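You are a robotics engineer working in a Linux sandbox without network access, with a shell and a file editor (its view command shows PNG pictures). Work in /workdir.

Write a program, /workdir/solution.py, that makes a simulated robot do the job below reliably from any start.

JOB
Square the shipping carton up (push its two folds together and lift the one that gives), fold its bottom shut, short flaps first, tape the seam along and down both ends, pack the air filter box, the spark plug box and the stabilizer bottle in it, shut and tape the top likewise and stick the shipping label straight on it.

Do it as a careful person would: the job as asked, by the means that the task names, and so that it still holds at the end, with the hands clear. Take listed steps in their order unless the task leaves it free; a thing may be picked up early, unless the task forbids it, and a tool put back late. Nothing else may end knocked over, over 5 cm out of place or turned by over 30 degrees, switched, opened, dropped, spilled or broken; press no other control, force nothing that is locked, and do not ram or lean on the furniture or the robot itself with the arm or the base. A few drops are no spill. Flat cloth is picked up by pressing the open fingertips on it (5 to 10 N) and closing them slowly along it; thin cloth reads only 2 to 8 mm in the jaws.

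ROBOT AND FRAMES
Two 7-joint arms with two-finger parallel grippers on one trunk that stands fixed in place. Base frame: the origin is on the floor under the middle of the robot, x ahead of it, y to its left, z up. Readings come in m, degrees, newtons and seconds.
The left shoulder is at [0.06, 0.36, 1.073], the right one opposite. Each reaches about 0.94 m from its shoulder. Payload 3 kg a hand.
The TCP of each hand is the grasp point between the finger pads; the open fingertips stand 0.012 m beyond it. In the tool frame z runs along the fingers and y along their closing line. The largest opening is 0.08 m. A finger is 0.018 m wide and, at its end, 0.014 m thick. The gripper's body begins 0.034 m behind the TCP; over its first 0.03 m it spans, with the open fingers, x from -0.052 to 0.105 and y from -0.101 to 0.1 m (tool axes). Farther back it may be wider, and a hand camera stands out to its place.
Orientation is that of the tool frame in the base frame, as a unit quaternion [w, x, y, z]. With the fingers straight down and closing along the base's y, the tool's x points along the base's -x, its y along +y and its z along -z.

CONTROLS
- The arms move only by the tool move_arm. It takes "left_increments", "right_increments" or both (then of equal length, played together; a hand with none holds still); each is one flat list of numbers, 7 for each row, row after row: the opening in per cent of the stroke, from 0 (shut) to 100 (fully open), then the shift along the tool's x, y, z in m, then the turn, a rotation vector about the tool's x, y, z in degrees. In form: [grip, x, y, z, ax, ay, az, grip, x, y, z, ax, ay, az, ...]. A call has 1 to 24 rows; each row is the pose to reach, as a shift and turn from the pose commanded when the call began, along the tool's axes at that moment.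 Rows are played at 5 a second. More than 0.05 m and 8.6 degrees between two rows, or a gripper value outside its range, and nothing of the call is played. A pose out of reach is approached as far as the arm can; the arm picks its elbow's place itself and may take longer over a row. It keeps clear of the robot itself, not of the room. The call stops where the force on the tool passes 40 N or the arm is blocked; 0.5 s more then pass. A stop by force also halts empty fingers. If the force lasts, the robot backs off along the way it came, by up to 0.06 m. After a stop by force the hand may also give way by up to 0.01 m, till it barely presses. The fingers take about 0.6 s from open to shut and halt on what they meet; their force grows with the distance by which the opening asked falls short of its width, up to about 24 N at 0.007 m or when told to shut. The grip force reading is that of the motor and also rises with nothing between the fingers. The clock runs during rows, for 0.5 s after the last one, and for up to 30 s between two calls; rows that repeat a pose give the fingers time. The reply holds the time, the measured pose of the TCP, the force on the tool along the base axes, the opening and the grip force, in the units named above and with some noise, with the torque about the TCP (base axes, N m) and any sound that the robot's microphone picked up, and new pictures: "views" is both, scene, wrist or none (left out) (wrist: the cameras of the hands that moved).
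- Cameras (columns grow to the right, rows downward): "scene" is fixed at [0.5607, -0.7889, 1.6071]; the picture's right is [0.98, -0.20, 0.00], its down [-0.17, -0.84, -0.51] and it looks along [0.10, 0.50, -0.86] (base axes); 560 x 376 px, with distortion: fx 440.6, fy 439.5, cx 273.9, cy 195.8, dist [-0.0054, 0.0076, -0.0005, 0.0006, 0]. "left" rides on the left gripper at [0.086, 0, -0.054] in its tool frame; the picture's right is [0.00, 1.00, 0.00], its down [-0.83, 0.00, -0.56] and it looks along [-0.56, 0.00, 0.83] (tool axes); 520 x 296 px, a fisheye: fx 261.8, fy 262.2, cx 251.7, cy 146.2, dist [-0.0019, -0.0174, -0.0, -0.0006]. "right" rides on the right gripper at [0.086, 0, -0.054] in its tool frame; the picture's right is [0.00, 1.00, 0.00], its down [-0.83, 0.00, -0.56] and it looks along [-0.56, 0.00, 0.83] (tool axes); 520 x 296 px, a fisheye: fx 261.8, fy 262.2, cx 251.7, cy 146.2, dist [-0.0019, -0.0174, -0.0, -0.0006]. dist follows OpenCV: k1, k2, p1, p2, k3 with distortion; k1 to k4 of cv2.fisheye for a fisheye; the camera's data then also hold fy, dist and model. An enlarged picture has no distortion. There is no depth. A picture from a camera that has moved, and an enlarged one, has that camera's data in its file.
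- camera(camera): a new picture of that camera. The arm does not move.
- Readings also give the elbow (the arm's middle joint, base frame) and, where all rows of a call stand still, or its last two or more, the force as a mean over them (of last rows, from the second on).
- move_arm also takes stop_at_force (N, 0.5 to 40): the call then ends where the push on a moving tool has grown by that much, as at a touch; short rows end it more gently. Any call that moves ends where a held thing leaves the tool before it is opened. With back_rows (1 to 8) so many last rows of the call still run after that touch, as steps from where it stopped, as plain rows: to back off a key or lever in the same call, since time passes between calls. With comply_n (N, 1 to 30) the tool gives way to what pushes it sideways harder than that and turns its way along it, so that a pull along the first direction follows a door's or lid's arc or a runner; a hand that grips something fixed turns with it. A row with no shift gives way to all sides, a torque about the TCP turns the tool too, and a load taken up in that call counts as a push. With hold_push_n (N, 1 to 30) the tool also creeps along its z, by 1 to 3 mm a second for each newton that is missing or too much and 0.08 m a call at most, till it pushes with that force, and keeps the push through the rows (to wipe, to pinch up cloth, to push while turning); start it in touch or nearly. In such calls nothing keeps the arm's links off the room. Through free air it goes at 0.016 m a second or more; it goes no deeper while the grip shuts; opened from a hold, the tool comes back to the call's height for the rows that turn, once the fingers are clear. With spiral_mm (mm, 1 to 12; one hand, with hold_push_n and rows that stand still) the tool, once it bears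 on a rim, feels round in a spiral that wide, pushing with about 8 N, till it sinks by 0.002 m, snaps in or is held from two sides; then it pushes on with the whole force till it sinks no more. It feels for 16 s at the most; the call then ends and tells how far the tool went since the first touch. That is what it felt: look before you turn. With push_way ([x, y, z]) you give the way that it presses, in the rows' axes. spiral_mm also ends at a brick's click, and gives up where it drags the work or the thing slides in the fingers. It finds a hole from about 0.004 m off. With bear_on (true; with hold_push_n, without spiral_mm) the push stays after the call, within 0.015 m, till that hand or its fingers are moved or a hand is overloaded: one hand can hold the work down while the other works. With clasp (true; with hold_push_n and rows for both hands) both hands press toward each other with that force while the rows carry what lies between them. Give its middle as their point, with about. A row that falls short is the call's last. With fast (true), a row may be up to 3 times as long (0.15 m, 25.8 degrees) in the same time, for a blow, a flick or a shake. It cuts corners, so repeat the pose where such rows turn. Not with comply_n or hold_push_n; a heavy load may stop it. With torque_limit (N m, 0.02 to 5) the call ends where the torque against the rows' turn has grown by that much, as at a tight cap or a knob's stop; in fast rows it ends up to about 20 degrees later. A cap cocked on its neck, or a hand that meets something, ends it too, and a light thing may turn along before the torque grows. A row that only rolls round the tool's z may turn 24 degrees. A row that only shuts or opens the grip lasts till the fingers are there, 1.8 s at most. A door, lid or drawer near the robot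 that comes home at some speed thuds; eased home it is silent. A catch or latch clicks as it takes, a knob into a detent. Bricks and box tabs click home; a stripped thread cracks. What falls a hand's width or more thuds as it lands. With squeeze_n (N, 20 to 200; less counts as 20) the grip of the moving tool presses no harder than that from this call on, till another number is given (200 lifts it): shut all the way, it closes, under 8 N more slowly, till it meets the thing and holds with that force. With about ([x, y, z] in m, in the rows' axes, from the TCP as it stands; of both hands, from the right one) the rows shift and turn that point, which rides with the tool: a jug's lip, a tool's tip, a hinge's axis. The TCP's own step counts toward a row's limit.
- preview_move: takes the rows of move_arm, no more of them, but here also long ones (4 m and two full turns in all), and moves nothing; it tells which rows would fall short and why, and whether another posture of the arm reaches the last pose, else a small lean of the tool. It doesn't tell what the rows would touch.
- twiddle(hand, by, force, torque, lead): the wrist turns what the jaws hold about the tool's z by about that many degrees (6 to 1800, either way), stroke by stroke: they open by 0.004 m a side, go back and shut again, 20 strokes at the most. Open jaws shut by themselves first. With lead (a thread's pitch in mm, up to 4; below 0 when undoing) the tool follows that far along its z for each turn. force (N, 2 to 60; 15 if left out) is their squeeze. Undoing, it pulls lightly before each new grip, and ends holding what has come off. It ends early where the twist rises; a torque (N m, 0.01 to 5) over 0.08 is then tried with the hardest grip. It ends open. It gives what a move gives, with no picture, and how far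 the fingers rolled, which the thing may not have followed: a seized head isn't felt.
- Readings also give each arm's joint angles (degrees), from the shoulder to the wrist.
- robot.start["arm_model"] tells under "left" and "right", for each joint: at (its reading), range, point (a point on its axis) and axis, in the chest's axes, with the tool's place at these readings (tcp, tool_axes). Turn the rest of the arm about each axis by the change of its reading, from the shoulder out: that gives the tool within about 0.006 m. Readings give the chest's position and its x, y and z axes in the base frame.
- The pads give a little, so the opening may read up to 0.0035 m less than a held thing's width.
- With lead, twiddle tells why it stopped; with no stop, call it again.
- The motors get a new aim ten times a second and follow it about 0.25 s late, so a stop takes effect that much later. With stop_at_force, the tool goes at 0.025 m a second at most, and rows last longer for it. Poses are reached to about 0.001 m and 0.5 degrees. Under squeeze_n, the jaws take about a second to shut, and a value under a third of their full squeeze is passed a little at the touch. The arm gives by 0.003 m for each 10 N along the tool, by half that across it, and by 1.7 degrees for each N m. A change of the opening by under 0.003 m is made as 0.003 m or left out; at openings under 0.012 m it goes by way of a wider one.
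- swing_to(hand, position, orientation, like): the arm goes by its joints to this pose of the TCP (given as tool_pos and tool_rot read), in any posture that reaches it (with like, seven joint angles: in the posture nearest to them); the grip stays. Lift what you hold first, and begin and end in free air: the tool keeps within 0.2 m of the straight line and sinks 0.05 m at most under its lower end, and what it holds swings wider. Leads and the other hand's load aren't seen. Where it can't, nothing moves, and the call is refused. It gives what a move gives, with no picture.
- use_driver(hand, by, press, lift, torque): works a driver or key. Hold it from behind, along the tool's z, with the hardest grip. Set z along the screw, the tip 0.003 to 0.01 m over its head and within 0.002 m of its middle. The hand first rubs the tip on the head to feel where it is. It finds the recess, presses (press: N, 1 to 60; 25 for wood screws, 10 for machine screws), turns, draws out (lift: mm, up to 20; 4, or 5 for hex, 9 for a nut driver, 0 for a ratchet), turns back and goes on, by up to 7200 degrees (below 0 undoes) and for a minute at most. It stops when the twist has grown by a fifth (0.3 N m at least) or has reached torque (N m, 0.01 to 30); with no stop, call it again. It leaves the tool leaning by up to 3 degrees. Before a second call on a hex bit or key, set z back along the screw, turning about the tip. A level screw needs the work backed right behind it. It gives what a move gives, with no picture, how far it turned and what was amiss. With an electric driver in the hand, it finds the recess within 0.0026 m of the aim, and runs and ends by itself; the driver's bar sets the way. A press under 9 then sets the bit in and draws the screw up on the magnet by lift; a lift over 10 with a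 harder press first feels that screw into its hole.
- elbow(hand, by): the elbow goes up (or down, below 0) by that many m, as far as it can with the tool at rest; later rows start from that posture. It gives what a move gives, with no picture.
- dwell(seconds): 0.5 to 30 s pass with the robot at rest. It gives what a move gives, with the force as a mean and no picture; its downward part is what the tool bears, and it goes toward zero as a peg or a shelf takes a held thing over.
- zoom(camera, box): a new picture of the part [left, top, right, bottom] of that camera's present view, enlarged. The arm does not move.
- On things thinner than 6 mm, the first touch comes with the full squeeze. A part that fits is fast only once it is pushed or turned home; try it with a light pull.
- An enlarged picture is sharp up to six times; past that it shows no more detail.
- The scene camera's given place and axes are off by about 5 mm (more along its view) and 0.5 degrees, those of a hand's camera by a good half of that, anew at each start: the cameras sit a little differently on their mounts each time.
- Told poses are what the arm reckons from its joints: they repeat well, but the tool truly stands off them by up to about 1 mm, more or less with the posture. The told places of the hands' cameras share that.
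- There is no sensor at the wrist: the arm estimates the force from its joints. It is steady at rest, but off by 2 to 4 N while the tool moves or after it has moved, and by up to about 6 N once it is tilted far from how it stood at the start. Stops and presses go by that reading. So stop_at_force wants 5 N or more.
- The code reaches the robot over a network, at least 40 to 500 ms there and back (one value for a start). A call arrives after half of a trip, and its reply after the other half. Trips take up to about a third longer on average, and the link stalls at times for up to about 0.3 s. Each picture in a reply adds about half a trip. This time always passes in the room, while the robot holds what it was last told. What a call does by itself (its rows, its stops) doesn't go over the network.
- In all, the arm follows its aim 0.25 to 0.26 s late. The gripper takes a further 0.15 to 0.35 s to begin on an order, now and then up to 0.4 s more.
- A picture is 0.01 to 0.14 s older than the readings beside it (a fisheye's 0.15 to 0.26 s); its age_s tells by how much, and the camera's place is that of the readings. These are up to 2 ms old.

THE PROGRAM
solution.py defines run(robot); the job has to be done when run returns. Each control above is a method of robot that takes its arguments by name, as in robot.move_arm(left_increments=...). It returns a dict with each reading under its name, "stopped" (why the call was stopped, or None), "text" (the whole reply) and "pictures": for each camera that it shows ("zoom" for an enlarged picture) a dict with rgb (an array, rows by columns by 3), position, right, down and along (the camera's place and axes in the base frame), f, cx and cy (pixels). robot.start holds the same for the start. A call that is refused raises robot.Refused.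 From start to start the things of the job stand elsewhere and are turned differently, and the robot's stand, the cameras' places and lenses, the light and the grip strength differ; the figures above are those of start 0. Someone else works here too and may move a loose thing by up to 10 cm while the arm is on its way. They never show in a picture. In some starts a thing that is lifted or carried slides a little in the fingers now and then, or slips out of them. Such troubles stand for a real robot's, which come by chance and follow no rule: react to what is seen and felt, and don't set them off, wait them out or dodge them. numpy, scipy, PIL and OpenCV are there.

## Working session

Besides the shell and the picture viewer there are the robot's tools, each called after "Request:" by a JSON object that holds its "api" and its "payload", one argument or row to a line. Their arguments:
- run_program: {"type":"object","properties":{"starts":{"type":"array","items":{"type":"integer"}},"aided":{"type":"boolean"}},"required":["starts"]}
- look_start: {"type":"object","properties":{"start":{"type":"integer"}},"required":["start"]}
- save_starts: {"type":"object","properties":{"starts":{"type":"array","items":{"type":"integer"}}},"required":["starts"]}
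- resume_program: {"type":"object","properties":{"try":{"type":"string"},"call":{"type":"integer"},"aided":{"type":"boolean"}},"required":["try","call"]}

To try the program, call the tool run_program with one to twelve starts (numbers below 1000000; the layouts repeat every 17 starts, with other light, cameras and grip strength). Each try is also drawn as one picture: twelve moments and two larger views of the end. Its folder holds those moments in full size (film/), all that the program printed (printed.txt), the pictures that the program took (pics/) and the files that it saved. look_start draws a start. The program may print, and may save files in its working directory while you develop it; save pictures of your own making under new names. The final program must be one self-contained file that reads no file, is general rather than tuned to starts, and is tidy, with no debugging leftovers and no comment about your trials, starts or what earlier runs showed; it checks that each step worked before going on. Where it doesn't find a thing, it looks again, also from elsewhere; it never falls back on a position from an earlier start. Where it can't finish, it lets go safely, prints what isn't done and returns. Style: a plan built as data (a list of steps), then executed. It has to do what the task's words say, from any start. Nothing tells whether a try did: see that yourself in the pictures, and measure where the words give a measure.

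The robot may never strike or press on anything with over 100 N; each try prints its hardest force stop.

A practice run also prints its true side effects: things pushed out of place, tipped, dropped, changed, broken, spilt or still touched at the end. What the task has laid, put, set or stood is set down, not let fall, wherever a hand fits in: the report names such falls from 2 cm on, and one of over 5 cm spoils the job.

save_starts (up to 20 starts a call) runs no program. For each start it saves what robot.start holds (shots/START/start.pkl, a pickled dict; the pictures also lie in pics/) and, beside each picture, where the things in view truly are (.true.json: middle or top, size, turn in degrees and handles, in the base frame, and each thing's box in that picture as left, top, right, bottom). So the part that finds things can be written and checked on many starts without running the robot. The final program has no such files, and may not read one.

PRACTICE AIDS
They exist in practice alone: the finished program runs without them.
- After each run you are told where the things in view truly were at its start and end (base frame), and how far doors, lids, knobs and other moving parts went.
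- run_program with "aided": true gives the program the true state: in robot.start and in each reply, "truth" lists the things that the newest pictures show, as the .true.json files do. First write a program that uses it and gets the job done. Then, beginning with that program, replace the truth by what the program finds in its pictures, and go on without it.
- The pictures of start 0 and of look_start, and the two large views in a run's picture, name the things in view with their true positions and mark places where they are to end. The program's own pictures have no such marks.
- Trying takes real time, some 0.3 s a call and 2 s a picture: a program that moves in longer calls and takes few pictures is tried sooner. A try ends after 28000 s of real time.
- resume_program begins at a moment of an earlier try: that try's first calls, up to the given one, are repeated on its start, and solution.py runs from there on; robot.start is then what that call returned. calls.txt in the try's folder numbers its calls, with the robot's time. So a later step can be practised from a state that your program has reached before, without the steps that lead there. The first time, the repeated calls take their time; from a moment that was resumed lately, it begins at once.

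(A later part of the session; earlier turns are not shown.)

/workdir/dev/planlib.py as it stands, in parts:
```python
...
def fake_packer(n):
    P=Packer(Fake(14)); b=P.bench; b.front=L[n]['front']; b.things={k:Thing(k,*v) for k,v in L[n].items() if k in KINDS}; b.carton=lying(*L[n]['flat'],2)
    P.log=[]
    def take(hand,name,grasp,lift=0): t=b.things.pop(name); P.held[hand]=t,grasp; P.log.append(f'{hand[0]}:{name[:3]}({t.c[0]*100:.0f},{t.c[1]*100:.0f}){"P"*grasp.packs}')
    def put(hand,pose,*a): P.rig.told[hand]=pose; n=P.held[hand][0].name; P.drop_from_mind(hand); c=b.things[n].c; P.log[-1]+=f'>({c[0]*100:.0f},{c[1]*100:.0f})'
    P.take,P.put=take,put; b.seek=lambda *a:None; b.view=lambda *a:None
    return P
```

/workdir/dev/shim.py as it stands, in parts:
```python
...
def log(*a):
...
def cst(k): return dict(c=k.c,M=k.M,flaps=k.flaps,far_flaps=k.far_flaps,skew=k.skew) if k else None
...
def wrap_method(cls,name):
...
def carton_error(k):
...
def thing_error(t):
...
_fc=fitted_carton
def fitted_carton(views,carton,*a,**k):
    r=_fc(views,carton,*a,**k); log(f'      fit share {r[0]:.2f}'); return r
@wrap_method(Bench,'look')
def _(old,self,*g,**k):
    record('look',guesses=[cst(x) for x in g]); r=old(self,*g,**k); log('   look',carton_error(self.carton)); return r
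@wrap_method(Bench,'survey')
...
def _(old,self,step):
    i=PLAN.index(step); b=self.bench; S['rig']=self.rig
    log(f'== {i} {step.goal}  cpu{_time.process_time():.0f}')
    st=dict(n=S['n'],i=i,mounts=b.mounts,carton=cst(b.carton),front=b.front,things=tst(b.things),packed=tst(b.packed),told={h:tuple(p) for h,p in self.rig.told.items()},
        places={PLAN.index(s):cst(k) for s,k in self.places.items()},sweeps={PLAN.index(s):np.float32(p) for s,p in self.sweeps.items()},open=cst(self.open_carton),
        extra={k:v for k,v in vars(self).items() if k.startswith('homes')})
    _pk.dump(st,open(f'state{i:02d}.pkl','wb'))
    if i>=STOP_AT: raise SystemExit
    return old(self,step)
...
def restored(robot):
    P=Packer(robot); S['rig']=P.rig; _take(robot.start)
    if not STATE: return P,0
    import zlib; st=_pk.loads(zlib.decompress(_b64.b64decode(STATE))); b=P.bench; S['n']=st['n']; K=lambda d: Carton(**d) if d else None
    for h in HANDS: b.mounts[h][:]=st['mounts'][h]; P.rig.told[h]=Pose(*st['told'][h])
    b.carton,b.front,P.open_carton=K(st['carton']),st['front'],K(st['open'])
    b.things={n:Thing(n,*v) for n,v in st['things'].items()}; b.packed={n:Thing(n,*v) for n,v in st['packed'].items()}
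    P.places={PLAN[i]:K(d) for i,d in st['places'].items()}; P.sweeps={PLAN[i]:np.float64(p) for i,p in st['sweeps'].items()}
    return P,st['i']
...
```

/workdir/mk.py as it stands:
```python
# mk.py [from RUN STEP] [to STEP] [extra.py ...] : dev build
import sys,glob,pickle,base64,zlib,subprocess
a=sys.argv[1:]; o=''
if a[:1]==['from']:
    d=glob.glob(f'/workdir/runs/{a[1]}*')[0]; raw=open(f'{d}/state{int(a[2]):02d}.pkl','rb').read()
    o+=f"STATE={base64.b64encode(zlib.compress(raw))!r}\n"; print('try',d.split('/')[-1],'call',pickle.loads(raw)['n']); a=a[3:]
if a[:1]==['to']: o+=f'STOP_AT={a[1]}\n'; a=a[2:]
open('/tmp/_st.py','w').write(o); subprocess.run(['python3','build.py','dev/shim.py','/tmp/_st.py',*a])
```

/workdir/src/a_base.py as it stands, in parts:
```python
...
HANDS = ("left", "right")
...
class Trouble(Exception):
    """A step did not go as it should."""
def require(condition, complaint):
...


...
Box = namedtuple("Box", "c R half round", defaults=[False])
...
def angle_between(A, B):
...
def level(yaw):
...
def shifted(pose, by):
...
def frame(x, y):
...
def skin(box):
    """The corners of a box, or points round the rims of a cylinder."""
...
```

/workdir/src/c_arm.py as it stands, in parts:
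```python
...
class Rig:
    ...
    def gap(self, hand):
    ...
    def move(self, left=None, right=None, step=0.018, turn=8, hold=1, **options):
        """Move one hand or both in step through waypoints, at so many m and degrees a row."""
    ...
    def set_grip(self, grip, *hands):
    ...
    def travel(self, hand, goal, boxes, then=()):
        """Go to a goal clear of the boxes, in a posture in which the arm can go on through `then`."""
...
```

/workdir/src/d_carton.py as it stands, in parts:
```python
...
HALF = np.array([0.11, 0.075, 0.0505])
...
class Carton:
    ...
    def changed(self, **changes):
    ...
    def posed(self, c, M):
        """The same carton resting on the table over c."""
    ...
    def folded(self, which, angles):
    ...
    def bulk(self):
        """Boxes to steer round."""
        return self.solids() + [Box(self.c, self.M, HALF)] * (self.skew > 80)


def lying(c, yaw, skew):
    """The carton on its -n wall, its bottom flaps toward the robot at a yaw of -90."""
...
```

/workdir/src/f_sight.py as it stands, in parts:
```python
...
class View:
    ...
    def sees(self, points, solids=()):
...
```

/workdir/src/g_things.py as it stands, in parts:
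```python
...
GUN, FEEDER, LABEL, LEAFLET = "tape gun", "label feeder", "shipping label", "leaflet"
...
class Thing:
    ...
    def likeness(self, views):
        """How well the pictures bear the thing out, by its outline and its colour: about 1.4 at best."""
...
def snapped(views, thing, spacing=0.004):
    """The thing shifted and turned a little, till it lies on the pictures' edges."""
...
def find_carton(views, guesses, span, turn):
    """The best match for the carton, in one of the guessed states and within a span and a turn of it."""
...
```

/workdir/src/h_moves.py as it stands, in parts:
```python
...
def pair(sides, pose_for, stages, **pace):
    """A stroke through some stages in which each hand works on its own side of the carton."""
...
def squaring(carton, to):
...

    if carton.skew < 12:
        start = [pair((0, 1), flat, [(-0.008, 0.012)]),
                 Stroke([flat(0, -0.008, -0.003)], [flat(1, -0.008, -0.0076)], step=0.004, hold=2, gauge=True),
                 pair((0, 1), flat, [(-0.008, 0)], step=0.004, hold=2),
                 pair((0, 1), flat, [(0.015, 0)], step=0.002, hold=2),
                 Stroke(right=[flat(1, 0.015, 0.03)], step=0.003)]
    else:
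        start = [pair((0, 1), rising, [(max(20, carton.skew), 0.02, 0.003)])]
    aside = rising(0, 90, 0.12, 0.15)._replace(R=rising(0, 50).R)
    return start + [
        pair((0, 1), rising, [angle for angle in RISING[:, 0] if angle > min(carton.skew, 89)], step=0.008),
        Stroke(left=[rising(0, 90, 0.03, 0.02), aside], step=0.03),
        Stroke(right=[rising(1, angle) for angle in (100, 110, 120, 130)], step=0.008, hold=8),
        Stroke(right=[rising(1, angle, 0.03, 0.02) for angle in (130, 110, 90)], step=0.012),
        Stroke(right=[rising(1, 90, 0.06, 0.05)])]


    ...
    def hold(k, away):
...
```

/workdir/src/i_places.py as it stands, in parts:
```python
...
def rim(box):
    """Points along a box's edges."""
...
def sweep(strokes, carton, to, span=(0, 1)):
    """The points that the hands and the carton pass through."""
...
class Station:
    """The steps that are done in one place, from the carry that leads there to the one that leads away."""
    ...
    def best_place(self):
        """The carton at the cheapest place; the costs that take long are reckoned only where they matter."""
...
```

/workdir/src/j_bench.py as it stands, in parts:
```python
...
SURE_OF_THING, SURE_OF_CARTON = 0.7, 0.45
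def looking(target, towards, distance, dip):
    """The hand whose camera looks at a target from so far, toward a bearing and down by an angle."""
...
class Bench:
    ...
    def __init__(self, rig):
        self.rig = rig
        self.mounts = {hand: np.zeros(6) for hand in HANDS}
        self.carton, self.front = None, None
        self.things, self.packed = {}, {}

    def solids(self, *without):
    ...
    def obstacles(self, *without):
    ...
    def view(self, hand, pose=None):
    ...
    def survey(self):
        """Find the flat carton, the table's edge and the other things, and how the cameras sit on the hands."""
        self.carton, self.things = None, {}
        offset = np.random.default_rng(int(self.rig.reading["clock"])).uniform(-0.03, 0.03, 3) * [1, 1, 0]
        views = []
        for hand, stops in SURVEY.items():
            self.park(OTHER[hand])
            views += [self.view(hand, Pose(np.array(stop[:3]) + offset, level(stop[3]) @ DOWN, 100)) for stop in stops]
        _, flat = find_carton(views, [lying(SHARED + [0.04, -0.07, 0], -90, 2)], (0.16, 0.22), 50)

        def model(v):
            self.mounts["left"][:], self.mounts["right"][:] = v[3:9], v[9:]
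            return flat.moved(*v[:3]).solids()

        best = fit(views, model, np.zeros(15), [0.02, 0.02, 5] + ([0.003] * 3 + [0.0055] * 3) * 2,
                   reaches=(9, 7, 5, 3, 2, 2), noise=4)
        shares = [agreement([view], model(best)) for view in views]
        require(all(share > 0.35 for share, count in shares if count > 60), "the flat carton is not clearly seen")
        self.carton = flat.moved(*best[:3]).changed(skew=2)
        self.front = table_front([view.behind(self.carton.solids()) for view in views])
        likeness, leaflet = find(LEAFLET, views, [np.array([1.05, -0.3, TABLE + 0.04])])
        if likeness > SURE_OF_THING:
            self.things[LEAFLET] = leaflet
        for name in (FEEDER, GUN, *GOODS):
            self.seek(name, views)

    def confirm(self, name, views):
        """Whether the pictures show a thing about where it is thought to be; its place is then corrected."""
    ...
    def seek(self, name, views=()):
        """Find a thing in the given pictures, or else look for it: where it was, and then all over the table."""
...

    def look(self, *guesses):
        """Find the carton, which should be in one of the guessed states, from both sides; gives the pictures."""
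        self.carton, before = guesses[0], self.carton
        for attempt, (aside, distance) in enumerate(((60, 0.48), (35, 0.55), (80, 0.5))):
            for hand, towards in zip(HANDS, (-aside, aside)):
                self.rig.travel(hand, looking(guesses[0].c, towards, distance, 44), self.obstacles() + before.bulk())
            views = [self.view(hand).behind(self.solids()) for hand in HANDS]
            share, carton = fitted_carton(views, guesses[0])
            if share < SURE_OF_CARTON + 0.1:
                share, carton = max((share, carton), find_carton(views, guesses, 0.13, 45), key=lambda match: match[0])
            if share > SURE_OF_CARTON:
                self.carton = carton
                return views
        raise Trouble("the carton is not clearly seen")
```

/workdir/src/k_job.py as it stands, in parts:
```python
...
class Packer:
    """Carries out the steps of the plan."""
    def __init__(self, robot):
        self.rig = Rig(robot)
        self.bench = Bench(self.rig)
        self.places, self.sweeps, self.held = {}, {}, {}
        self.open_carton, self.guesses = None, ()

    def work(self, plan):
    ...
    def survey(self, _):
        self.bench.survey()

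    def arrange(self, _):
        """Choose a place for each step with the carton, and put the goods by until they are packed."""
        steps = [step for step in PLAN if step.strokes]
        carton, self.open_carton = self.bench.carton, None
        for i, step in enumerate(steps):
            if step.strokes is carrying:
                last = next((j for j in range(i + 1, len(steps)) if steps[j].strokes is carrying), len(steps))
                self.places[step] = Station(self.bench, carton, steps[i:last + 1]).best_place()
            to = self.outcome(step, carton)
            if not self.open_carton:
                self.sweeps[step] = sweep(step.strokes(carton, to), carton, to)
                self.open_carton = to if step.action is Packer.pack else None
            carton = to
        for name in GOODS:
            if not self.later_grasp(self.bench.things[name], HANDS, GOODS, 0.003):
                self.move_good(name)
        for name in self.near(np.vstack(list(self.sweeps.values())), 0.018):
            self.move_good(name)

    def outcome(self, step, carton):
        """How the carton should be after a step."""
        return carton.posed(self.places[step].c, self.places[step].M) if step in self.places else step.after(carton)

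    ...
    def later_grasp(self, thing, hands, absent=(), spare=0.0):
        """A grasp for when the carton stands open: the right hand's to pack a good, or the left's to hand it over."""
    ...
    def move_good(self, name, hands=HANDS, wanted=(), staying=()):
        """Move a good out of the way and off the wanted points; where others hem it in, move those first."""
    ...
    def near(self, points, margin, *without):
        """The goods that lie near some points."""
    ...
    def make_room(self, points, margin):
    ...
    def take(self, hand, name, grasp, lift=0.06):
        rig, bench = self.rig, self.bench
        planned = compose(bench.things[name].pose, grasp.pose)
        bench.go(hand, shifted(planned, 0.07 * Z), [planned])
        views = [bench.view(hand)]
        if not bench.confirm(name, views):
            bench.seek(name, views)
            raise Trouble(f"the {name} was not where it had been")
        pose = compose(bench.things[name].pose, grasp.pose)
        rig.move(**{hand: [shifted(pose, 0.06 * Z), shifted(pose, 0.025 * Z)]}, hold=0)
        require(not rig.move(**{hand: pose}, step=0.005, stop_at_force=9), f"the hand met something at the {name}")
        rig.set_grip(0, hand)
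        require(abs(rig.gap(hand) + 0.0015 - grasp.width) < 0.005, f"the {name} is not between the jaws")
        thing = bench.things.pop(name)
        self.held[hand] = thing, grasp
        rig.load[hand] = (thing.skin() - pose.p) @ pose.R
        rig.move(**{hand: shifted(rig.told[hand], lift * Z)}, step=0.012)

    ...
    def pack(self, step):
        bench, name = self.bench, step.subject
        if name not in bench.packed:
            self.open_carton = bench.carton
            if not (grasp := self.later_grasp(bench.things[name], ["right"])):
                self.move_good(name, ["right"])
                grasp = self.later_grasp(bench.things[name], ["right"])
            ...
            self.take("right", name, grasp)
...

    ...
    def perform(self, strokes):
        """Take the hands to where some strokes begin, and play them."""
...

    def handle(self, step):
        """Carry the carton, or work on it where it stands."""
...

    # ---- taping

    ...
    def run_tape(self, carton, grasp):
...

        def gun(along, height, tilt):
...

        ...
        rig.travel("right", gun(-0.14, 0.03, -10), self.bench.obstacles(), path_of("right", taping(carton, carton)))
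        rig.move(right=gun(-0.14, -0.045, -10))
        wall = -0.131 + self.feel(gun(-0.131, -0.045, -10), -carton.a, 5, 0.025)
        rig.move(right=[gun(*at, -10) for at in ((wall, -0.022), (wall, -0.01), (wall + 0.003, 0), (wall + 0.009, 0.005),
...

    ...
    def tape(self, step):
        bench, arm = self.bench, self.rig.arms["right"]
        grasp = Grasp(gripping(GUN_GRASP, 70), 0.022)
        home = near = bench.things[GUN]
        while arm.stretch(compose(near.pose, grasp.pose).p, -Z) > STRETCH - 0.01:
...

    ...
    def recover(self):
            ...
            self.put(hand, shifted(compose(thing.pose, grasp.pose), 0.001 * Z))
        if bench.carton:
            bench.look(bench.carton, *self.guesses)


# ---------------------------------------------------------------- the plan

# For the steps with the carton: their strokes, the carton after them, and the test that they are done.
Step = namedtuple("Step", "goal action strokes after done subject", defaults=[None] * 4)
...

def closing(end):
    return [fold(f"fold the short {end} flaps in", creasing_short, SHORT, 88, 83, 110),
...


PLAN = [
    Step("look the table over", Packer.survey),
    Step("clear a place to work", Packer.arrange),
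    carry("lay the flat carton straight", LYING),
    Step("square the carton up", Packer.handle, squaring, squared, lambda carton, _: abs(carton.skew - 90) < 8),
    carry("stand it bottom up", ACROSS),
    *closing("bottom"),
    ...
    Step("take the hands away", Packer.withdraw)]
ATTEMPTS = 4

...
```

```bash
cd /workdir && python3 - <<'E'
def sub(p,*pairs):
    s=open(p).read()
    for a,b in zip(pairs[::2],pairs[1::2]):
        assert a in s,(p,a); s=s.replace(a,b)
    open(p,'w').write(s)
import inspect
open('dev/sub.py','w').write('''def sub(p,*pairs):
    p='/workdir/'+p; s=open(p).read()
    for a,b in zip(pairs[::2],pairs[1::2]):
        assert a in s,(p,a); s=s.replace(a,b)
    open(p,'w').write(s)
def cut(p,a,b,new):
    p='/workdir/'+p; s=open(p).read(); i=s.index(a); j=s.index(b,i) if b else len(s); open(p,'w').write(s[:i]+new+s[j:])
''')
sub('src/d_carton.py','[Box(self.c, self.M, HALF)] * (self.skew > 80)','([Box(self.c, self.M, HALF)] if self.skew > 80 else [])')
sub('src/j_bench.py','''(0.16, 0.22), 50)
''','''(0.16, 0.22), 50)
        flat = lying(flat.c, flat.yaw, 2)
''','.changed(skew=2)','')
sub('src/k_job.py','''        require(not rig.move(**{hand: pose}, step=0.005, stop_at_force=9), f"the hand met something at the {name}")
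        rig.set_grip(0, hand)
        require(abs(rig.gap(hand) + 0.0015 - grasp.width) < 0.005, f"the {name} is not between the jaws")
''','''        bench.doubted.add(name)
        require(not rig.move(**{hand: pose}, step=0.005, stop_at_force=9), f"the hand met something at the {name}")
        rig.set_grip(0, hand)
        require(abs(rig.gap(hand) + 0.0015 - grasp.width) < 0.005, f"the {name} is not between the jaws")
        bench.doubted.remove(name)
''','''        views = [bench.view(hand)]
        if not bench.confirm(name, views):
            bench.seek(name, views)
            raise Trouble(f"the {name} was not where it had been")
''','''        bench.doubted.add(name)
        require(bench.confirm(name, [bench.view(hand)]), f"the {name} is not where it was")
''','''        rig.move(**{hand: [shifted(pose, 0.06 * Z), shifted(pose, 0.025 * Z)]}, hold=0)
        bench.doubted.add(name)
''','''        rig.move(**{hand: [shifted(pose, 0.06 * Z), shifted(pose, 0.025 * Z)]}, hold=0)
''','''        if bench.carton:
            bench.look(bench.carton, *self.guesses)
''','''        if bench.carton:
            views = bench.look(bench.carton, *self.guesses)
            for name in sorted(bench.doubted):
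                bench.seek(name, views)
                bench.doubted.remove(name)
''','''        rig.move(right=gun(-0.14, -0.045, -10))
''','''        self.bench.view("left")
        rig.move(right=gun(-0.14, -0.045, -10))
''')
sub('src/j_bench.py','self.things, self.packed = {}, {}','self.things, self.packed, self.doubted = {}, {}, set()')
E
python3 mk.py to 9
```

```text
1977 lines
```

Request:
{"api": "run_program", "payload": {
  "starts": [14],
  "aided": true
}}

```text
start 14: the program ran to its end; ended at 428 s after 171 calls; force stops 0; side effects: none; picture: runs/071_start14/film.png
truly, at the start (base frame, m): shipping carton middle [0.665, -0.193, 0.742], turned -93.0 degrees; air filter box middle [0.626, 0.103, 0.756], turned 55.0 degrees; shipping carton inside top [0.62, -0.191, 0.818], turned -93.0 degrees; spark plug box middle [0.751, 0.049, 0.753], turned 20.0 degrees; stabilizer bottle middle [0.834, 0.151, 0.779], turned 73.0 degrees; shipping label middle [0.865, 0.033, 0.815], turned -108.0 degrees; shipping carton back bottom flap middle [0.568, -0.338, 0.751], turned to 0.0 degrees (shut 90.0, open 0.0); shipping carton front bottom flap middle [0.576, -0.189, 0.742], turned to 0.0 degrees (shut 90.0, open 0.0); shipping carton left bottom flap middle [0.581, -0.154, 0.748], turned to 0.0 degrees (shut 90.0, open 0.0); shipping carton back wall middle [0.657, -0.343, 0.751], turned to 178.0 degrees (shut 90.0, open 0.0); shipping carton right bottom flap middle [0.571, -0.374, 0.744], turned to -0.0 degrees (shut 90.0, open 0.0); shipping carton left wall middle [0.666, -0.158, 0.748], turned to 2.0 degrees (shut 90.0, open 0.0); shipping carton right wall middle [0.655, -0.378, 0.744], turned to 2.0 degrees (shut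 90.0, open 0.0); shipping carton back top flap middle [0.746, -0.347, 0.751], turned to 0.0 degrees (shut 90.0, open 0.0); shipping carton front top flap middle [0.753, -0.198, 0.742], turned to 0.0 degrees (shut 90.0, open 0.0); shipping carton left top flap middle [0.751, -0.162, 0.748], turned to 0.0 degrees (shut 90.0, open 0.0)
truly, at the end (base frame, m): air filter box middle [0.636, 0.151, 0.756], turned 101.0 degrees; shipping carton inside top [0.567, -0.096, 0.818], turned -76.0 degrees; spark plug box middle [0.739, 0.078, 0.753], turned 18.0 degrees; stabilizer bottle middle [0.834, 0.151, 0.779], turned 73.0 degrees; shipping label middle [0.865, 0.033, 0.815], turned -108.0 degrees; shipping carton left wall middle [0.595, -0.024, 0.802], turned to 49.7 degrees (shut 90.0, open 0.0); shipping carton left top flap middle [0.677, -0.003, 0.802], turned to 1.0 degrees (shut 90.0, open 0.0); shipping carton back wall middle [0.634, -0.179, 0.86], turned to 130.3 degrees (shut 90.0, open 0.0); shipping carton left bottom flap middle [0.512, -0.045, 0.802], turned to 0.0 degrees (shut 90.0, open 0.0); shipping carton back top flap middle [0.72, -0.157, 0.859], turned to 1.2 degrees (shut 90.0, open 0.0); shipping carton back bottom flap middle [0.548, -0.201, 0.86], turned to 0.1 degrees (shut 90.0, open 0.0); shipping carton right bottom flap middle [0.567, -0.261, 0.8], turned to -0.0 degrees (shut 90.0, open 0.0)
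truly, parts that move: shipping carton back bottom flap turns from 90 (shut) to 0 (open) degrees: 0 at the start, 0 to 0.1 on the way, 0.1 at the end; shipping carton front bottom flap turns from 90 (shut) to 0 (open) degrees: 0 at the start, 0 to 0.1 on the way, 0.1 at the end; shipping carton left bottom flap turns from 90 (shut) to 0 (open) degrees: 0 at the start, 0 to 0 on the way, 0 at the end; shipping carton back wall turns from 90 (shut) to 0 (open) degrees: 178 at the start, 45 to 178 on the way, 130.3 at the end; shipping carton right bottom flap turns from 90 (shut) to 0 (open) degrees: -0 at the start, -0 to -0 on the way, -0 at the end; shipping carton left wall turns from 90 (shut) to 0 (open) degrees: 2 at the start, 2 to 135 on the way, 49.7 at the end; shipping carton right wall turns from 90 (shut) to 0 (open) degrees: 2 at the start, 2 to 135 on the way, 49.7 at the end; shipping carton back top flap turns from 90 (shut) to 0 (open) degrees: 0 at the start, 0 to 1.2 on the way, 1.2 at the end
Trouble with 'square the carton up': the carton is not as it should be
Trouble with 'stand it bottom up': the carton is not clearly seen
Trouble with 'stand it bottom up': the carton is not clearly seen
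Trouble with 'stand it bottom up': the carton is not clearly seen
Trouble with 'stand it bottom up': the carton is not clearly seen
Not done: stand it bottom up; fold the short bottom flaps in; turn the carton to fold the long bottom flaps; fold the long bottom flaps over them; tape the bottom seam; tip it on one end; stand it on its bottom; spread the short top flaps; turn the carton for packing; spread the long top flaps; pack the air filter box; pack the spark plug box; pack the stabilizer bottle; raise the long top flaps; turn the carton to fold the short top flaps; fold the short top flaps in; turn the carton to fold the long top flaps; fold the long top flaps over them; tape the top seam; stick the label on; take the hands away
```

```bash
cd /workdir && tail -n +11 runs/071_start14/log.txt | cut -c1-260
```

```text
[16 34s]    mounts {'left': array([-0.0006,  0.0025,  0.0005, -0.0046,  0.0009, -0.0022]), 'right': array([ 0.0018,  0.0024,  0.007 , -0.0062,  0.0039, -0.0039])}
[16 34s] == 1 clear a place to work  cpu14
[16 34s]    take left air filter box
[18 57s]    confirm True 1.07 moved[ 0.2 -0.2  0. ] air filter box c[0.6255 0.1017 0.756 ] yaw55 ERR[-0.5 -1.3  0. ] tyaw55.0 tilt0
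[22 64s]    taken gap 50.3
[28 72s]    confirm True 0.85 moved[ 0.  -1.4  0. ] air filter box c[0.611  0.1736 0.756 ] yaw56 ERR[ 1.  -1.4  0. ] tyaw56.0 tilt0
[28 72s]    take left spark plug box
[30 76s]    confirm True 1.08 moved[-2.1 -1.3  0. ] spark plug box c[0.7476 0.0481 0.753 ] yaw20 ERR[-3.4 -0.9  0. ] tyaw20.0 tilt0
[34 83s]    taken gap 24.8
[40 91s]    confirm True 1.10 moved[0.3 0.  0. ] spark plug box c[0.7363 0.075  0.753 ] yaw20 ERR[-2.7 -2.   0. ] tyaw20.0 tilt0
[40 91s] == 2 lay the flat carton straight  cpu22
[48 110s]       fit share 0.77
[48 110s]    look c[ 0.6429 -0.2066  0.7456] a[-0.01 -1.    0.  ] yaw-90.6 u[-1.  0.  0.] skew2 fl[ 0.  0.  0. -0.] ERR[ 0.2 -0.6 -0.6] max1.5 tyaw-91.0 tilt0 bbf=0 btf=0 bw=178 fbf=0 lbf=0 ltf=0 lw=2 rbf=-0 rtf=-0 rw=2
[48 110s] == 3 square the carton up  cpu23
[68 166s]       fit share 0.42
[68 166s]       fit share 0.68
[68 166s]       fit share 0.64
[68 166s]       fit share 0.30
[68 166s]       fit share 0.25
[68 166s]    look c[ 0.6412 -0.2064  0.8175] a[-0.01 -1.    0.  ] yaw-90.6 u[-1.  0.  0.] skew82 fl[ 0. -0. -0.  0.] ERR[ 0.2 -1.4 -0.5] max1.8 tyaw-91.0 tilt0 bbf=0 btf=0 bw=99 fbf=0 lbf=0 ltf=0 lw=81 rbf=-0 rtf=-0 rw=81
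[68 166s]    TROUBLE the carton is not as it should be
[68 166s]    recover
[72 171s]       fit share 0.67
[72 171s]    look c[ 0.6413 -0.2065  0.8175] a[-0.01 -1.    0.  ] yaw-90.6 u[-1.  0.  0.] skew82 fl[ 0. -0. -0.  0.] ERR[ 0.3 -1.5 -0.5] max1.9 tyaw-91.0 tilt0 bbf=0 btf=0 bw=99 fbf=0 lbf=0 ltf=0 lw=81 rbf=-0 rtf=-0 rw=81
[87 213s]       fit share 0.33
[87 213s]       fit share 0.66
[87 213s]       fit share 0.68
[87 213s]       fit share 0.66
[87 213s]       fit share 0.66
[87 213s]    look c[ 0.6421 -0.1144  0.8176] a[-0.01 -1.    0.  ] yaw-90.4 u[-1.  0.  0.] skew82 fl[-0. -0. -0.  0.] ERR[ 0.1  0.1 -0.4] max1.7 tyaw-90.0 tilt0 bbf=0 btf=0 bw=99 fbf=0 lbf=0 ltf=0 lw=81 rbf=-0 rtf=-0 rw=81
[87 213s] == 4 stand it bottom up  cpu30
[87 213s]    take left air filter box
[89 220s]    confirm True 0.83 moved[ 0.3 -0.   0. ] air filter box c[0.6113 0.1735 0.756 ] yaw56 ERR[ 1.3 -1.5  0. ] tyaw56.0 tilt0
[93 227s]    taken gap 49.6
[99 236s]    confirm True 0.93 moved[-0.8  0.2  0. ] air filter box c[0.6352 0.1502 0.756 ] yaw101 ERR[-0.8 -0.8  0. ] tyaw101.0 tilt0
[115 278s]       fit share 0.26
[115 278s]       fit share 0.28
[115 278s]       fit share 0.26
[115 278s]       fit share 0.24
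[115 278s]       fit share 0.24
[119 286s]       fit share 0.25
[119 286s]       fit share 0.24
[119 286s]       fit share 0.28
[119 286s]       fit share 0.32
[119 286s]       fit share 0.26
[123 296s]       fit share 0.27
[123 296s]       fit share 0.26
[123 296s]       fit share 0.24
[123 296s]       fit share 0.31
[123 296s]       fit share 0.27
[123 296s]    TROUBLE the carton is not clearly seen
[123 296s]    recover
[127 305s]       fit share 0.28
[127 305s]       fit share 0.27
[127 305s]       fit share 0.28
[127 305s]       fit share 0.27
[127 305s]       fit share 0.28
[127 305s]       fit share 0.27
[127 305s]       fit share 0.26
[131 316s]       fit share 0.25
[131 316s]       fit share 0.25
[131 316s]       fit share 0.28
[131 316s]       fit share 0.25
[131 316s]       fit share 0.28
[131 316s]       fit share 0.33
[131 316s]       fit share 0.25
[135 328s]       fit share 0.27
[135 328s]       fit share 0.25
[135 328s]       fit share 0.23
[135 328s]       fit share 0.25
[135 328s]       fit share 0.23
[135 328s]       fit share 0.32
[135 328s]       fit share 0.29
[135 328s]    TROUBLE the carton is not clearly seen
[135 328s]    recover
[139 338s]       fit share 0.27
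[139 338s]       fit share 0.28
[139 338s]       fit share 0.27
[139 338s]       fit share 0.28
[139 338s]       fit share 0.27
[139 338s]       fit share 0.26
[139 338s]       fit share 0.24
[143 349s]       fit share 0.26
[143 349s]       fit share 0.32
[143 349s]       fit share 0.24
[143 349s]       fit share 0.32
[143 349s]       fit share 0.24
[143 349s]       fit share 0.30
[143 349s]       fit share 0.26
[147 361s]       fit share 0.28
[147 361s]       fit share 0.26
[147 361s]       fit share 0.23
[147 361s]       fit share 0.26
[147 361s]       fit share 0.23
[147 361s]       fit share 0.32
[147 361s]       fit share 0.32
[147 361s]    TROUBLE the carton is not clearly seen
[147 361s]    recover
[151 371s]       fit share 0.27
[151 371s]       fit share 0.29
[151 371s]       fit share 0.27
[151 371s]       fit share 0.29
[151 371s]       fit share 0.27
[151 371s]       fit share 0.26
[151 371s]       fit share 0.27
[155 382s]       fit share 0.25
[155 382s]       fit share 0.24
[155 382s]       fit share 0.28
[155 382s]       fit share 0.24
[155 382s]       fit share 0.28
[155 382s]       fit share 0.33
[155 382s]       fit share 0.26
[159 394s]       fit share 0.28
[159 394s]       fit share 0.25
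[159 394s]       fit share 0.25
[159 394s]       fit share 0.25
[159 394s]       fit share 0.25
[159 394s]       fit share 0.32
[159 394s]       fit share 0.25
[159 394s]    TROUBLE the carton is not clearly seen
[159 394s]    recover
[163 405s]       fit share 0.27
[163 405s]       fit share 0.28
[163 405s]       fit share 0.27
[163 405s]       fit share 0.28
[163 405s]       fit share 0.27
[163 405s]       fit share 0.26
[163 405s]       fit share 0.26
[167 416s]       fit share 0.25
[167 416s]       fit share 0.28
[167 416s]       fit share 0.25
[167 416s]       fit share 0.28
[167 416s]       fit share 0.25
[167 416s]       fit share 0.33
[167 416s]       fit share 0.26
[171 428s]       fit share 0.27
[171 428s]       fit share 0.25
[171 428s]       fit share 0.26
[171 428s]       fit share 0.25
[171 428s]       fit share 0.26
[171 428s]       fit share 0.31
[171 428s]       fit share 0.26
[171 428s]    TROUBLE the carton is not clearly seen
```

```bash
cd /workdir && sed -n 49,66p runs/071_start14/trace.txt; echo; sed -n 73,85p runs/071_start14/trace.txt; echo; sed -n 100,113p runs/071_start14/trace.txt; grep -n "def run" -A45 runs/017_start14/solution.py | tail -52 | cut -c1-200
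```

```text
49 114.3 move | l [0.5994 0.004  0.9222] F[1 2 0] g47.9 | r [ 0.5151 -0.4164  1.0443] F[1 2 0] g80.0
50 117.7 move | l [ 0.6452 -0.0026  0.7654] F[1 2 0] g47.9 | r [ 0.5152 -0.4164  1.0442] F[2 2 0] g80.0
51 121.5 move | l [ 0.6452 -0.0027  0.7663] F[1 1 1] g47.9 | r [ 0.5993 -0.4125  0.9223] F[ 0 -1  0] g48.0
52 124.9 move | l [ 0.6452 -0.0028  0.7663] F[2 0 0] g47.9 | r [ 0.6408 -0.4106  0.7707] F[1 1 0] g48.0
53 126.8 move | l [ 0.6453 -0.003   0.7534] F[0 1 6] g47.9 | r [ 0.6417 -0.4107  0.7542] F[-1  1  8] g48.0
54 128.2 move | l [ 0.6453 -0.003   0.7534] F[1 1 2] g47.9 | r [ 0.6409 -0.411   0.7588] F[0 0 0] g48.0
55 131.6 move | l [ 0.6487 -0.0124  0.7536] F[ 0 28  4] g47.9 | r [ 0.6415 -0.4026  0.7609] F[ -1 -26   1] g48.0
56 134.3 move | l [ 0.6484 -0.0133  0.7534] F[ 0 25  3] g47.9 | r [ 0.6418 -0.399   0.7914] F[  0 -18   3] g48.0
57 137.5 move | l [ 0.646  -0.0354  0.7596] F[ 0 11  0] g47.9 | r [ 0.6424 -0.3726  0.872 ] F[ 0 -6  7] g48.0
58 140.7 move | l [ 0.6458 -0.0537  0.7813] F[3 8 1] g47.9 | r [ 0.6435 -0.3051  0.9041] F[ 0 -3 12] g47.9
59 143.0 move | l [0.6454 0.0638 0.9308] F[ 1  1 -1] g47.9 | r [ 0.6435 -0.3044  0.904 ] F[ 0 -2 12] g47.9
60 148.4 move | l [0.6458 0.0637 0.9306] F[2 1 0] g47.9 | r [ 0.6424 -0.2063  0.863 ] F[2 1 3] g48.0
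61 151.9 move | l [0.6457 0.0636 0.9306] F[1 1 0] g47.9 | r [ 0.6414 -0.3332  0.9176] F[1 0 0] g48.0
62 153.3 move | l [0.6458 0.0636 0.9305] F[2 1 0] g47.9 | r [ 0.6413 -0.3627  0.9477] F[0 1 1] g48.0
63 156.6 move | l [0.5731 0.0478 1.0363] F[1 0 0] g79.8 | r [ 0.6415 -0.3628  0.9477] F[1 1 0] g48.0
64 159.5 move | l [0.5179 0.0348 1.1165] F[0 0 0] g79.8 | r [ 0.6413 -0.3628  0.9478] F[2 0 1] g48.0
65 162.8 move | l [0.5182 0.0348 1.1163] F[ 1  0 -1] g79.8 | r [ 0.5714 -0.3829  1.0438] F[ 2  0 -1] g80.0
66 165.8 move | l [0.518  0.0348 1.1165] F[ 0  0 -1] g79.8 | r [ 0.5179 -0.3984  1.1168] F[ 1  1 -1] g80.0

73 176.1 move | l [ 0.5974 -0.032   0.9608] F[2 1 0] g47.9 | r [ 0.5169 -0.4226  1.1159] F[0 1 0] g80.0
74 179.7 move | l [ 0.6434 -0.055   0.7816] F[0 4 1] g47.9 | r [ 0.5169 -0.4226  1.1159] F[0 0 0] g80.0
75 183.1 move | l [ 0.6434 -0.0549  0.7819] F[1 2 1] g47.9 | r [ 0.5879 -0.3854  0.9921] F[0 0 1] g48.0
76 186.1 move | l [ 0.6433 -0.055   0.7818] F[1 2 0] g47.9 | r [ 0.6406 -0.3582  0.8994] F[0 1 1] g48.0
77 188.1 move | l [ 0.6424 -0.07    0.7814] F[2 1 1] g47.9 | r [ 0.6413 -0.3166  0.8976] F[ 1 -1 -1] g48.0
78 190.4 move | l [0.644  0.0499 0.9312] F[ 2  2 -1] g47.9 | r [ 0.6412 -0.3168  0.8977] F[ 1 -1 -1] g48.0
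79 195.8 move | l [0.6442 0.0498 0.9311] F[ 2  2 -1] g47.9 | r [ 0.6425 -0.22    0.8624] F[1 1 1] g48.0
80 199.3 move | l [0.6442 0.0497 0.9311] F[ 1  2 -1] g47.9 | r [ 0.6409 -0.3469  0.9177] F[1 1 0] g48.0
81 200.7 move | l [0.6441 0.0496 0.9312] F[ 1  2 -1] g47.9 | r [ 0.6407 -0.3768  0.9479] F[0 2 0] g48.0
82 204.0 move | l [0.5713 0.0336 1.037 ] F[1 2 0] g79.8 | r [ 0.6409 -0.3765  0.9478] F[0 2 0] g48.0
83 207.0 move | l [0.5163 0.0209 1.1165] F[0 1 0] g79.8 | r [ 0.6408 -0.3765  0.9479] F[0 2 1] g48.0
84 210.3 move | l [0.5164 0.021  1.1165] F[0 1 0] g79.8 | r [ 0.5698 -0.3971  1.044 ] F[2 0 0] g80.0
85 213.2 move | l [0.5163 0.0209 1.1165] F[1 2 0] g79.8 | r [ 0.5163 -0.4118  1.1166] F[1 0 0] g80.0

100 239.9 move | l [0.6326 0.0771 0.9353] F[0 2 0] g39.8 | r [ 0.5166 -0.4119  1.1165] F[0 1 0] g80.0
101 243.5 move | l [0.6305 0.0333 0.849 ] F[2 2 1] g39.8 | r [ 0.5165 -0.4118  1.1166] F[1 0 1] g80.0
102 247.2 move | l [0.6305 0.0334 0.8492] F[3 3 0] g39.8 | r [ 0.598 -0.303  1.003] F[1 0 2] g40.0
103 250.3 move | l [0.6304 0.0334 0.8492] F[2 2 0] g39.8 | r [ 0.6294 -0.2603  0.8391] F[2 0 4] g40.0
104 252.3 move | l [0.6318 0.0136 0.8468] F[ 1 10  6] g39.8 | r [ 0.63   -0.2412  0.8425] F[ 3 -9  2] g40.0
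105 253.5 move | l [0.6314 0.0141 0.8567] F[ 3 10  1] g39.8 | r [ 0.6298 -0.2406  0.8541] F[ 2 -8  2] g40.0
106 256.6 move | l [ 0.6533 -0.0481  0.9259] F[2 2 0] g39.8 | r [ 0.6518 -0.2932  0.9253] F[1 1 3] g40.0
107 259.6 move | l [ 0.6677 -0.0962  0.8916] F[1 2 3] g39.8 | r [ 0.666  -0.3421  0.8921] F[2 1 2] g40.0
108 261.1 move | l [ 0.6683 -0.0965  0.8799] F[1 2 2] g39.8 | r [ 0.6662 -0.3418  0.8802] F[2 0 3] g40.0
109 262.9 move | l [ 0.674  -0.0574  0.9199] F[ 1 -1  3] g39.8 | r [ 0.6605 -0.3813  0.9196] F[2 0 2] g40.0
110 266.8 move | l [ 0.5846 -0.027   1.0574] F[1 2 1] g79.6 | r [ 0.6604 -0.3811  0.9197] F[ 2 -1  2] g40.0
111 270.1 move | l [ 0.5152 -0.0033  1.1652] F[1 0 0] g79.6 | r [ 0.6605 -0.3812  0.9195] F[2 0 3] g40.0
112 274.0 move | l [ 0.5153 -0.0034  1.1652] F[1 1 0] g79.6 | r [ 0.58   -0.4119  1.0561] F[1 1 1] g80.0
113 277.6 move | l [ 0.5152 -0.0033  1.1652] F[ 0  1 -1] g79.6 | r [ 0.5153 -0.4358  1.165 ] F[1 0 0] g80.0
3:def run(robot):
4-    b=Bot(robot)
5-    a=rot(Z,-93)@X; n=np.cross(Z,a); C=np.array([0.665,-0.193,0.74]); A=C-0.11*a; F=C+0.26*a; B=C+0.11*a
6-    RR=lambda l: rot(n,-l*np.sign(np.cross(n,-Z)@a))@aim(-Z,-a)
7-    RL=lambda l: rot(n,l*np.sign(np.cross(n,-Z)@a))@aim(-Z,a)
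8-    E=np.array([0.009,0,0.0123])
9-    def at(p,R): return (p-R@E,R,60)
10-    R=RR(12)
11-    def cfg(t,s=0.05,r0=0.15):
12-        r=np.radians(t); w=a*np.cos(r)+Z*np.sin(r)
13-        return at(B+s*a+0.0035*Z+r0*w-0.006*Z,R)
14-    b.cmd['right']=cfg(90)[:2]; b.grip={'left':60,'right':60}
15-    p,RLq=b.cmd['left']
16-    b.move(left=[(p-0.03*a+0.02*Z,RLq),(p-0.12*a+0.15*Z,RL(40))],step=0.03,views='scene'); b.rep('left away')
17-    for t in(100,110,120,130,140,150):
18-        b.move(right=cfg(t),step=0.008,hold=2,views='scene'); b.rep(t)
19-    for t in(130,110,90,70):
20-        p,_,_=cfg(t); b.move(right=(p+0.02*Z+0.03*a,R),step=0.015,hold=2,views='scene'); b.rep(t)
21-    b.move(right=(p+0.1*Z+0.08*a,R),step=0.015,hold=2,views='scene'); b.rep('free')
22-    b.dwell(10); b.cam('scene'); b.rep('later')
```

```bash
cd /workdir && python3 - <<'E'
exec(open('dev/sub.py').read())
sub('src/h_moves.py','''        start = [pair((0, 1), rising, [(max(20, carton.skew), 0.02, 0.003)])]
''','''        first = max(20, carton.skew)
        up = 0.0085 if first > 50 else 0.001
        start = [pair((0, 1), rising, [(first, 0.02, up)]),
                 pair((0, 1), rising, [(first, -0.003, up), (first, -0.002, 0)], step=0.004)]
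''','''for angle in (100, 110, 120, 130)], step=0.008, hold=8),''','''for angle in (100, 110, 120, 130)], step=0.008, hold=60),''')
cut('src/j_bench.py','    def look(self',None,'''    def look(self, *guesses):
        """Find the carton, which should be in one of the guessed states, from both sides; then check the rest."""
        self.carton, before = guesses[0], self.carton
        if any(abs(guess.n[2]) > 0.9 for guess in guesses):
            guesses += tuple(lying(before.c, -90, skew) for skew in (2, 25, 40, 55, 70))
        for aside, distance in (60, 0.48), (35, 0.55), (80, 0.5):
            for hand, towards in zip(HANDS, (-aside, aside)):
                self.rig.travel(hand, looking(guesses[0].c, towards, distance, 44), self.obstacles() + before.bulk())
            views = [self.view(hand) for hand in HANDS]
            behind = [view.behind(self.solids()) for view in views]
            share, carton = fitted_carton(behind, guesses[0])
            if share < SURE_OF_CARTON + 0.1:
                share, carton = max((share, carton), find_carton(behind, guesses, 0.13, 45), key=lambda match: match[0])
            if share > SURE_OF_CARTON:
                self.carton = carton
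                self.review(views)
                return views
        self.carton = before
        raise Trouble("the carton is not clearly seen")

    def review(self, views):
        """Look for the things that are in doubt, and for those that the pictures should show and don't."""
        for name, thing in self.things.items():
            points = np.vstack([rim(solid) for solid in thing.solids()[:thing.kind.painted]])
            clear = [view.behind(self.obstacles(name)) for view in views if np.linalg.norm(view.p - thing.c) < 0.65]
            clear = [view for view in clear if view.sees(points).mean() > 0.85]
            if clear and name != LEAFLET and max(thing.likeness(clear), snapped(clear, thing).likeness(clear)) < 0.45:
                self.doubted.add(name)
        for name in sorted(self.doubted):
            self.seek(name, views)
            self.doubted.remove(name)
''')
sub('src/k_job.py','''            views = bench.look(bench.carton, *self.guesses)
            for name in sorted(bench.doubted):
                bench.seek(name, views)
                bench.doubted.remove(name)
''','''            bench.look(bench.carton, *self.guesses)
''')
cut('src/k_job.py','    def arrange(self','    def outcome','''    def choose_places(self):
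        """Choose where the carton is to stand for each step, unless the feeder and the gun are where they were."""
        fixed = np.vstack([self.bench.things[name].skin() for name in (FEEDER, GUN)])
        if np.abs(fixed - self.fixed).max() < 0.02:
            return
        steps = [step for step in PLAN if step.strokes]
        carton, self.fixed, self.open_carton = self.flat, fixed, None
        for i, step in enumerate(steps):
            if step.strokes is carrying:
                last = next((j for j in range(i + 1, len(steps)) if steps[j].strokes is carrying), len(steps))
                self.places[step] = Station(self.bench, carton, steps[i:last + 1]).best_place()
            to = self.outcome(step, carton)
            if step in self.sweeps:
                self.sweeps[step] = sweep(step.strokes(carton, to), carton, to)
            if step.action is Packer.pack:
                self.open_carton = to
            carton = to

    def arrange(self, _):
        """Put the goods by, out of the carton's way and within reach, until they are packed."""
        self.choose_places()
        for name in GOODS:
            if not self.later_grasp(self.bench.things[name], HANDS, GOODS, 0.003):
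                self.move_good(name)
        for name in self.near(np.vstack(list(self.sweeps.values())), 0.018):
            self.move_good(name)

''')
sub('src/k_job.py','''        self.places, self.sweeps, self.held = {}, {}, {}
        self.open_carton, self.guesses = None, ()
''','''        self.places, self.held, self.guesses = {}, {}, ()
        self.flat, self.open_carton, self.fixed = None, None, np.inf
        first_packing = next(i for i, step in enumerate(PLAN) if step.action is Packer.pack)
        self.sweeps = {step: None for step in PLAN[:first_packing + 1] if step.strokes}
''','''        self.bench.survey()
''','''        self.bench.survey()
        self.flat = self.bench.carton
''')
cut('src/k_job.py','    def handle(self','    # ---- taping','''    def get_ready(self, step):
        """See to it that what a step builds on still holds, and that the carton stands where the step is done."""
        self.choose_places()
        earlier = PLAN[:PLAN.index(step)][::-1]
        if step.needs:
            self.handle(next(other for other in earlier if other.strokes is step.needs))
        if step.strokes is not carrying and (self.bench.carton.skew < 12 or step.strokes is not squaring):
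            placing = next(other for other in earlier if other.strokes is carrying)
            if not placing.done(self.bench.carton, self.outcome(placing, self.bench.carton), 2):
                self.handle(placing)

    def handle(self, step):
        """Carry the carton, or work on it where it stands."""
        bench = self.bench
        if not step.done(bench.carton, self.outcome(step, bench.carton)):
            self.get_ready(step)
            carton, to = bench.carton, self.outcome(step, bench.carton)
            strokes = step.strokes(carton, to)
            self.make_room(sweep(strokes, carton, to), 0.006)
            self.guesses = to, carton
            self.perform(strokes)
            bench.look(to, carton)
            require(step.done(bench.carton, to), f"could not {step.goal}")

''')
cut('src/k_job.py','# For the steps with the carton','def closing','''# For the steps with the carton: their strokes, the carton after them, the test that they are done,
# and the strokes of an earlier step whose work has to hold.
Step = namedtuple("Step", "goal action strokes after done needs subject", defaults=[None] * 5)
LYING, ACROSS, ALONG, TOPPLED = frame(-Y, Z), level(-90), level(0), frame(-Z, -Y)


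def is_at(carton, to, slack=1):
    return np.linalg.norm(carton.c - to.c) < 0.012 * slack and angle_between(carton.M, to.M) < 4 * slack


def carry(goal, stance, needs=None):
    return Step(goal, Packer.handle, carrying, lambda carton: carton.posed(carton.c, stance), is_at, needs)


def fold(goal, strokes, which, angle, least, most, needs=None):
    return Step(goal, Packer.handle, strokes, lambda carton: carton.folded(which, angle),
                lambda carton, _: all(least <= carton.flaps[k] <= most for k in which), needs)


''')
sub('src/k_job.py','lambda carton, _: abs(carton.skew - 90) < 8),','\n         lambda carton, _: abs(carton.skew - 90) < 5 or carton.u[2] > 0.9),','squared, \n','squared,\n','carry("stand it bottom up", ACROSS)','carry("stand it bottom up", ACROSS, squaring)',
'''        if name not in bench.packed:
''','''        if name not in bench.packed:
            self.get_ready(step)
''','''        bench, arm = self.bench, self.rig.arms["right"]
''','''        bench, arm = self.bench, self.rig.arms["right"]
        self.get_ready(step)
''','ATTEMPTS = 4','ATTEMPTS = 5')
sub('dev/shim.py',"sweeps={PLAN.index(s):np.float32(p) for s,p in self.sweeps.items()}","sweeps={PLAN.index(s):None if p is None else np.float32(p) for s,p in self.sweeps.items()},flat=cst(self.flat),fixed=self.fixed",
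"P.sweeps={PLAN[i]:np.float64(p) for i,p in st['sweeps'].items()}","P.sweeps={PLAN[i]:None if p is None else np.float64(p) for i,p in st['sweeps'].items()}\n    P.flat=K(st.get('flat',st['carton'])); P.fixed=st.get('fixed',np.vstack([b.things[n].skin() for n in (FEEDER,GUN)]))",
"""r=_fc(views,carton,*a,**k); log(f'      fit share {r[0]:.2f}'); return r""","""r=_fc(views,carton,*a,**k); S.setdefault('sh',[]).append(round(float(r[0]),2)); return r""",
"""r=old(self,*g,**k); log('   look',carton_error(self.carton)); return r""","""S['sh']=[]
    try: return old(self,*g,**k)
    finally: log('   look',S['sh'][:1],max(S['sh'],default=0),len(S['sh']),carton_error(self.carton))
@wrap_method(Bench,'seek')
def _(old,self,name,*a,**k):
    n=S['n']; old(self,name,*a,**k)
    if S['n']>n or name in self.doubted: log('   sought',thing_error(self.things[name]))""")
sub('dev/planlib.py',"    P.log=[]","    P.log=[]; P.flat=b.carton; P.get_ready=lambda s:None")
E
python3 mk.py from 071 3 to 9
```

```text
2032 lines
try 071_start14 call 48
```

Request:
{"api": "resume_program", "payload": {
  "try": "071_start14",
  "call": 48,
  "aided": true
}}

```text
start 14: the program ran to its end; ended at 429 s after 119 calls; force stops 0; side effects: none; picture: runs/072_start14/film.png
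truly, at the start (base frame, m): shipping carton middle [0.665, -0.193, 0.742], turned -93.0 degrees; air filter box middle [0.626, 0.103, 0.756], turned 55.0 degrees; shipping carton inside top [0.62, -0.191, 0.818], turned -93.0 degrees; spark plug box middle [0.751, 0.049, 0.753], turned 20.0 degrees; stabilizer bottle middle [0.834, 0.151, 0.779], turned 73.0 degrees; shipping label middle [0.865, 0.033, 0.815], turned -108.0 degrees; shipping carton back bottom flap middle [0.568, -0.338, 0.751], turned to 0.0 degrees (shut 90.0, open 0.0); shipping carton front bottom flap middle [0.576, -0.189, 0.742], turned to 0.0 degrees (shut 90.0, open 0.0); shipping carton left bottom flap middle [0.581, -0.154, 0.748], turned to 0.0 degrees (shut 90.0, open 0.0); shipping carton back wall middle [0.657, -0.343, 0.751], turned to 178.0 degrees (shut 90.0, open 0.0); shipping carton right bottom flap middle [0.571, -0.374, 0.744], turned to -0.0 degrees (shut 90.0, open 0.0); shipping carton left wall middle [0.666, -0.158, 0.748], turned to 2.0 degrees (shut 90.0, open 0.0); shipping carton right wall middle [0.655, -0.378, 0.744], turned to 2.0 degrees (shut 90.0, open 0.0); shipping carton back top flap middle [0.746, -0.347, 0.751], turned to 0.0 degrees (shut 90.0, open 0.0); shipping carton front top flap middle [0.753, -0.198, 0.742], turned to 0.0 degrees (shut 90.0, open 0.0); shipping carton left top flap middle [0.751, -0.162, 0.748], turned to 0.0 degrees (shut 90.0, open 0.0)
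truly, at the end (base frame, m): shipping carton middle [0.665, -0.276, 0.866], turned -5.0 degrees; air filter box middle [0.61, 0.175, 0.756], turned 56.0 degrees; shipping carton inside top [0.672, -0.2, 0.911], turned -5.0 degrees; spark plug box middle [0.739, 0.077, 0.753], turned 20.0 degrees; stabilizer bottle middle [0.834, 0.151, 0.779], turned 73.0 degrees; shipping label middle [0.865, 0.033, 0.815], turned -108.0 degrees; shipping carton front bottom flap middle [0.668, -0.238, 0.917], turned to 90.2 degrees (shut 90.0, open 0.0); shipping carton back bottom flap middle [0.678, -0.162, 0.917], turned to 90.3 degrees (shut 90.0, open 0.0); shipping carton left bottom flap middle [0.6, -0.194, 0.913], turned to 90.0 degrees (shut 90.0, open 0.0); shipping carton back wall middle [0.682, -0.124, 0.866], turned to 91.2 degrees (shut 90.0, open 0.0); shipping carton left wall middle [0.562, -0.19, 0.866], turned to 88.8 degrees (shut 90.0, open 0.0); shipping carton right bottom flap middle [0.747, -0.206, 0.913], turned to 90.0 degrees (shut 90.0, open 0.0); shipping carton front top flap middle [0.665, -0.275, 0.778], turned to 1.5 degrees (shut 90.0, open 0.0); shipping carton right wall middle [0.785, -0.21, 0.866], turned to 88.8 degrees (shut 90.0, open 0.0); shipping carton back top flap middle [0.682, -0.124, 0.778], turned to 1.2 degrees (shut 90.0, open 0.0); shipping carton left top flap middle [0.562, -0.19, 0.782], turned to -0.0 degrees (shut 90.0, open 0.0)
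truly, parts that move: shipping carton back bottom flap turns from 90 (shut) to 0 (open) degrees: 0 at the start, -1.5 to 90.3 on the way, 90.3 at the end; shipping carton front bottom flap turns from 90 (shut) to 0 (open) degrees: 0 at the start, -1.8 to 90.3 on the way, 90.2 at the end; shipping carton left bottom flap turns from 90 (shut) to 0 (open) degrees: 0 at the start, 0 to 141.6 on the way, 90 at the end; shipping carton back wall turns from 90 (shut) to 0 (open) degrees: 178 at the start, 45.1 to 178 on the way, 91.2 at the end; shipping carton right bottom flap turns from 90 (shut) to 0 (open) degrees: -0 at the start, -0 to 142.4 on the way, 90 at the end; shipping carton left wall turns from 90 (shut) to 0 (open) degrees: 2 at the start, 2 to 134.9 on the way, 88.8 at the end; shipping carton right wall turns from 90 (shut) to 0 (open) degrees: 2 at the start, 2 to 134.9 on the way, 88.8 at the end; shipping carton back top flap turns from 90 (shut) to 0 (open) degrees: 0 at the start, 0 to 1.5 on the way, 1.2 at the end
```

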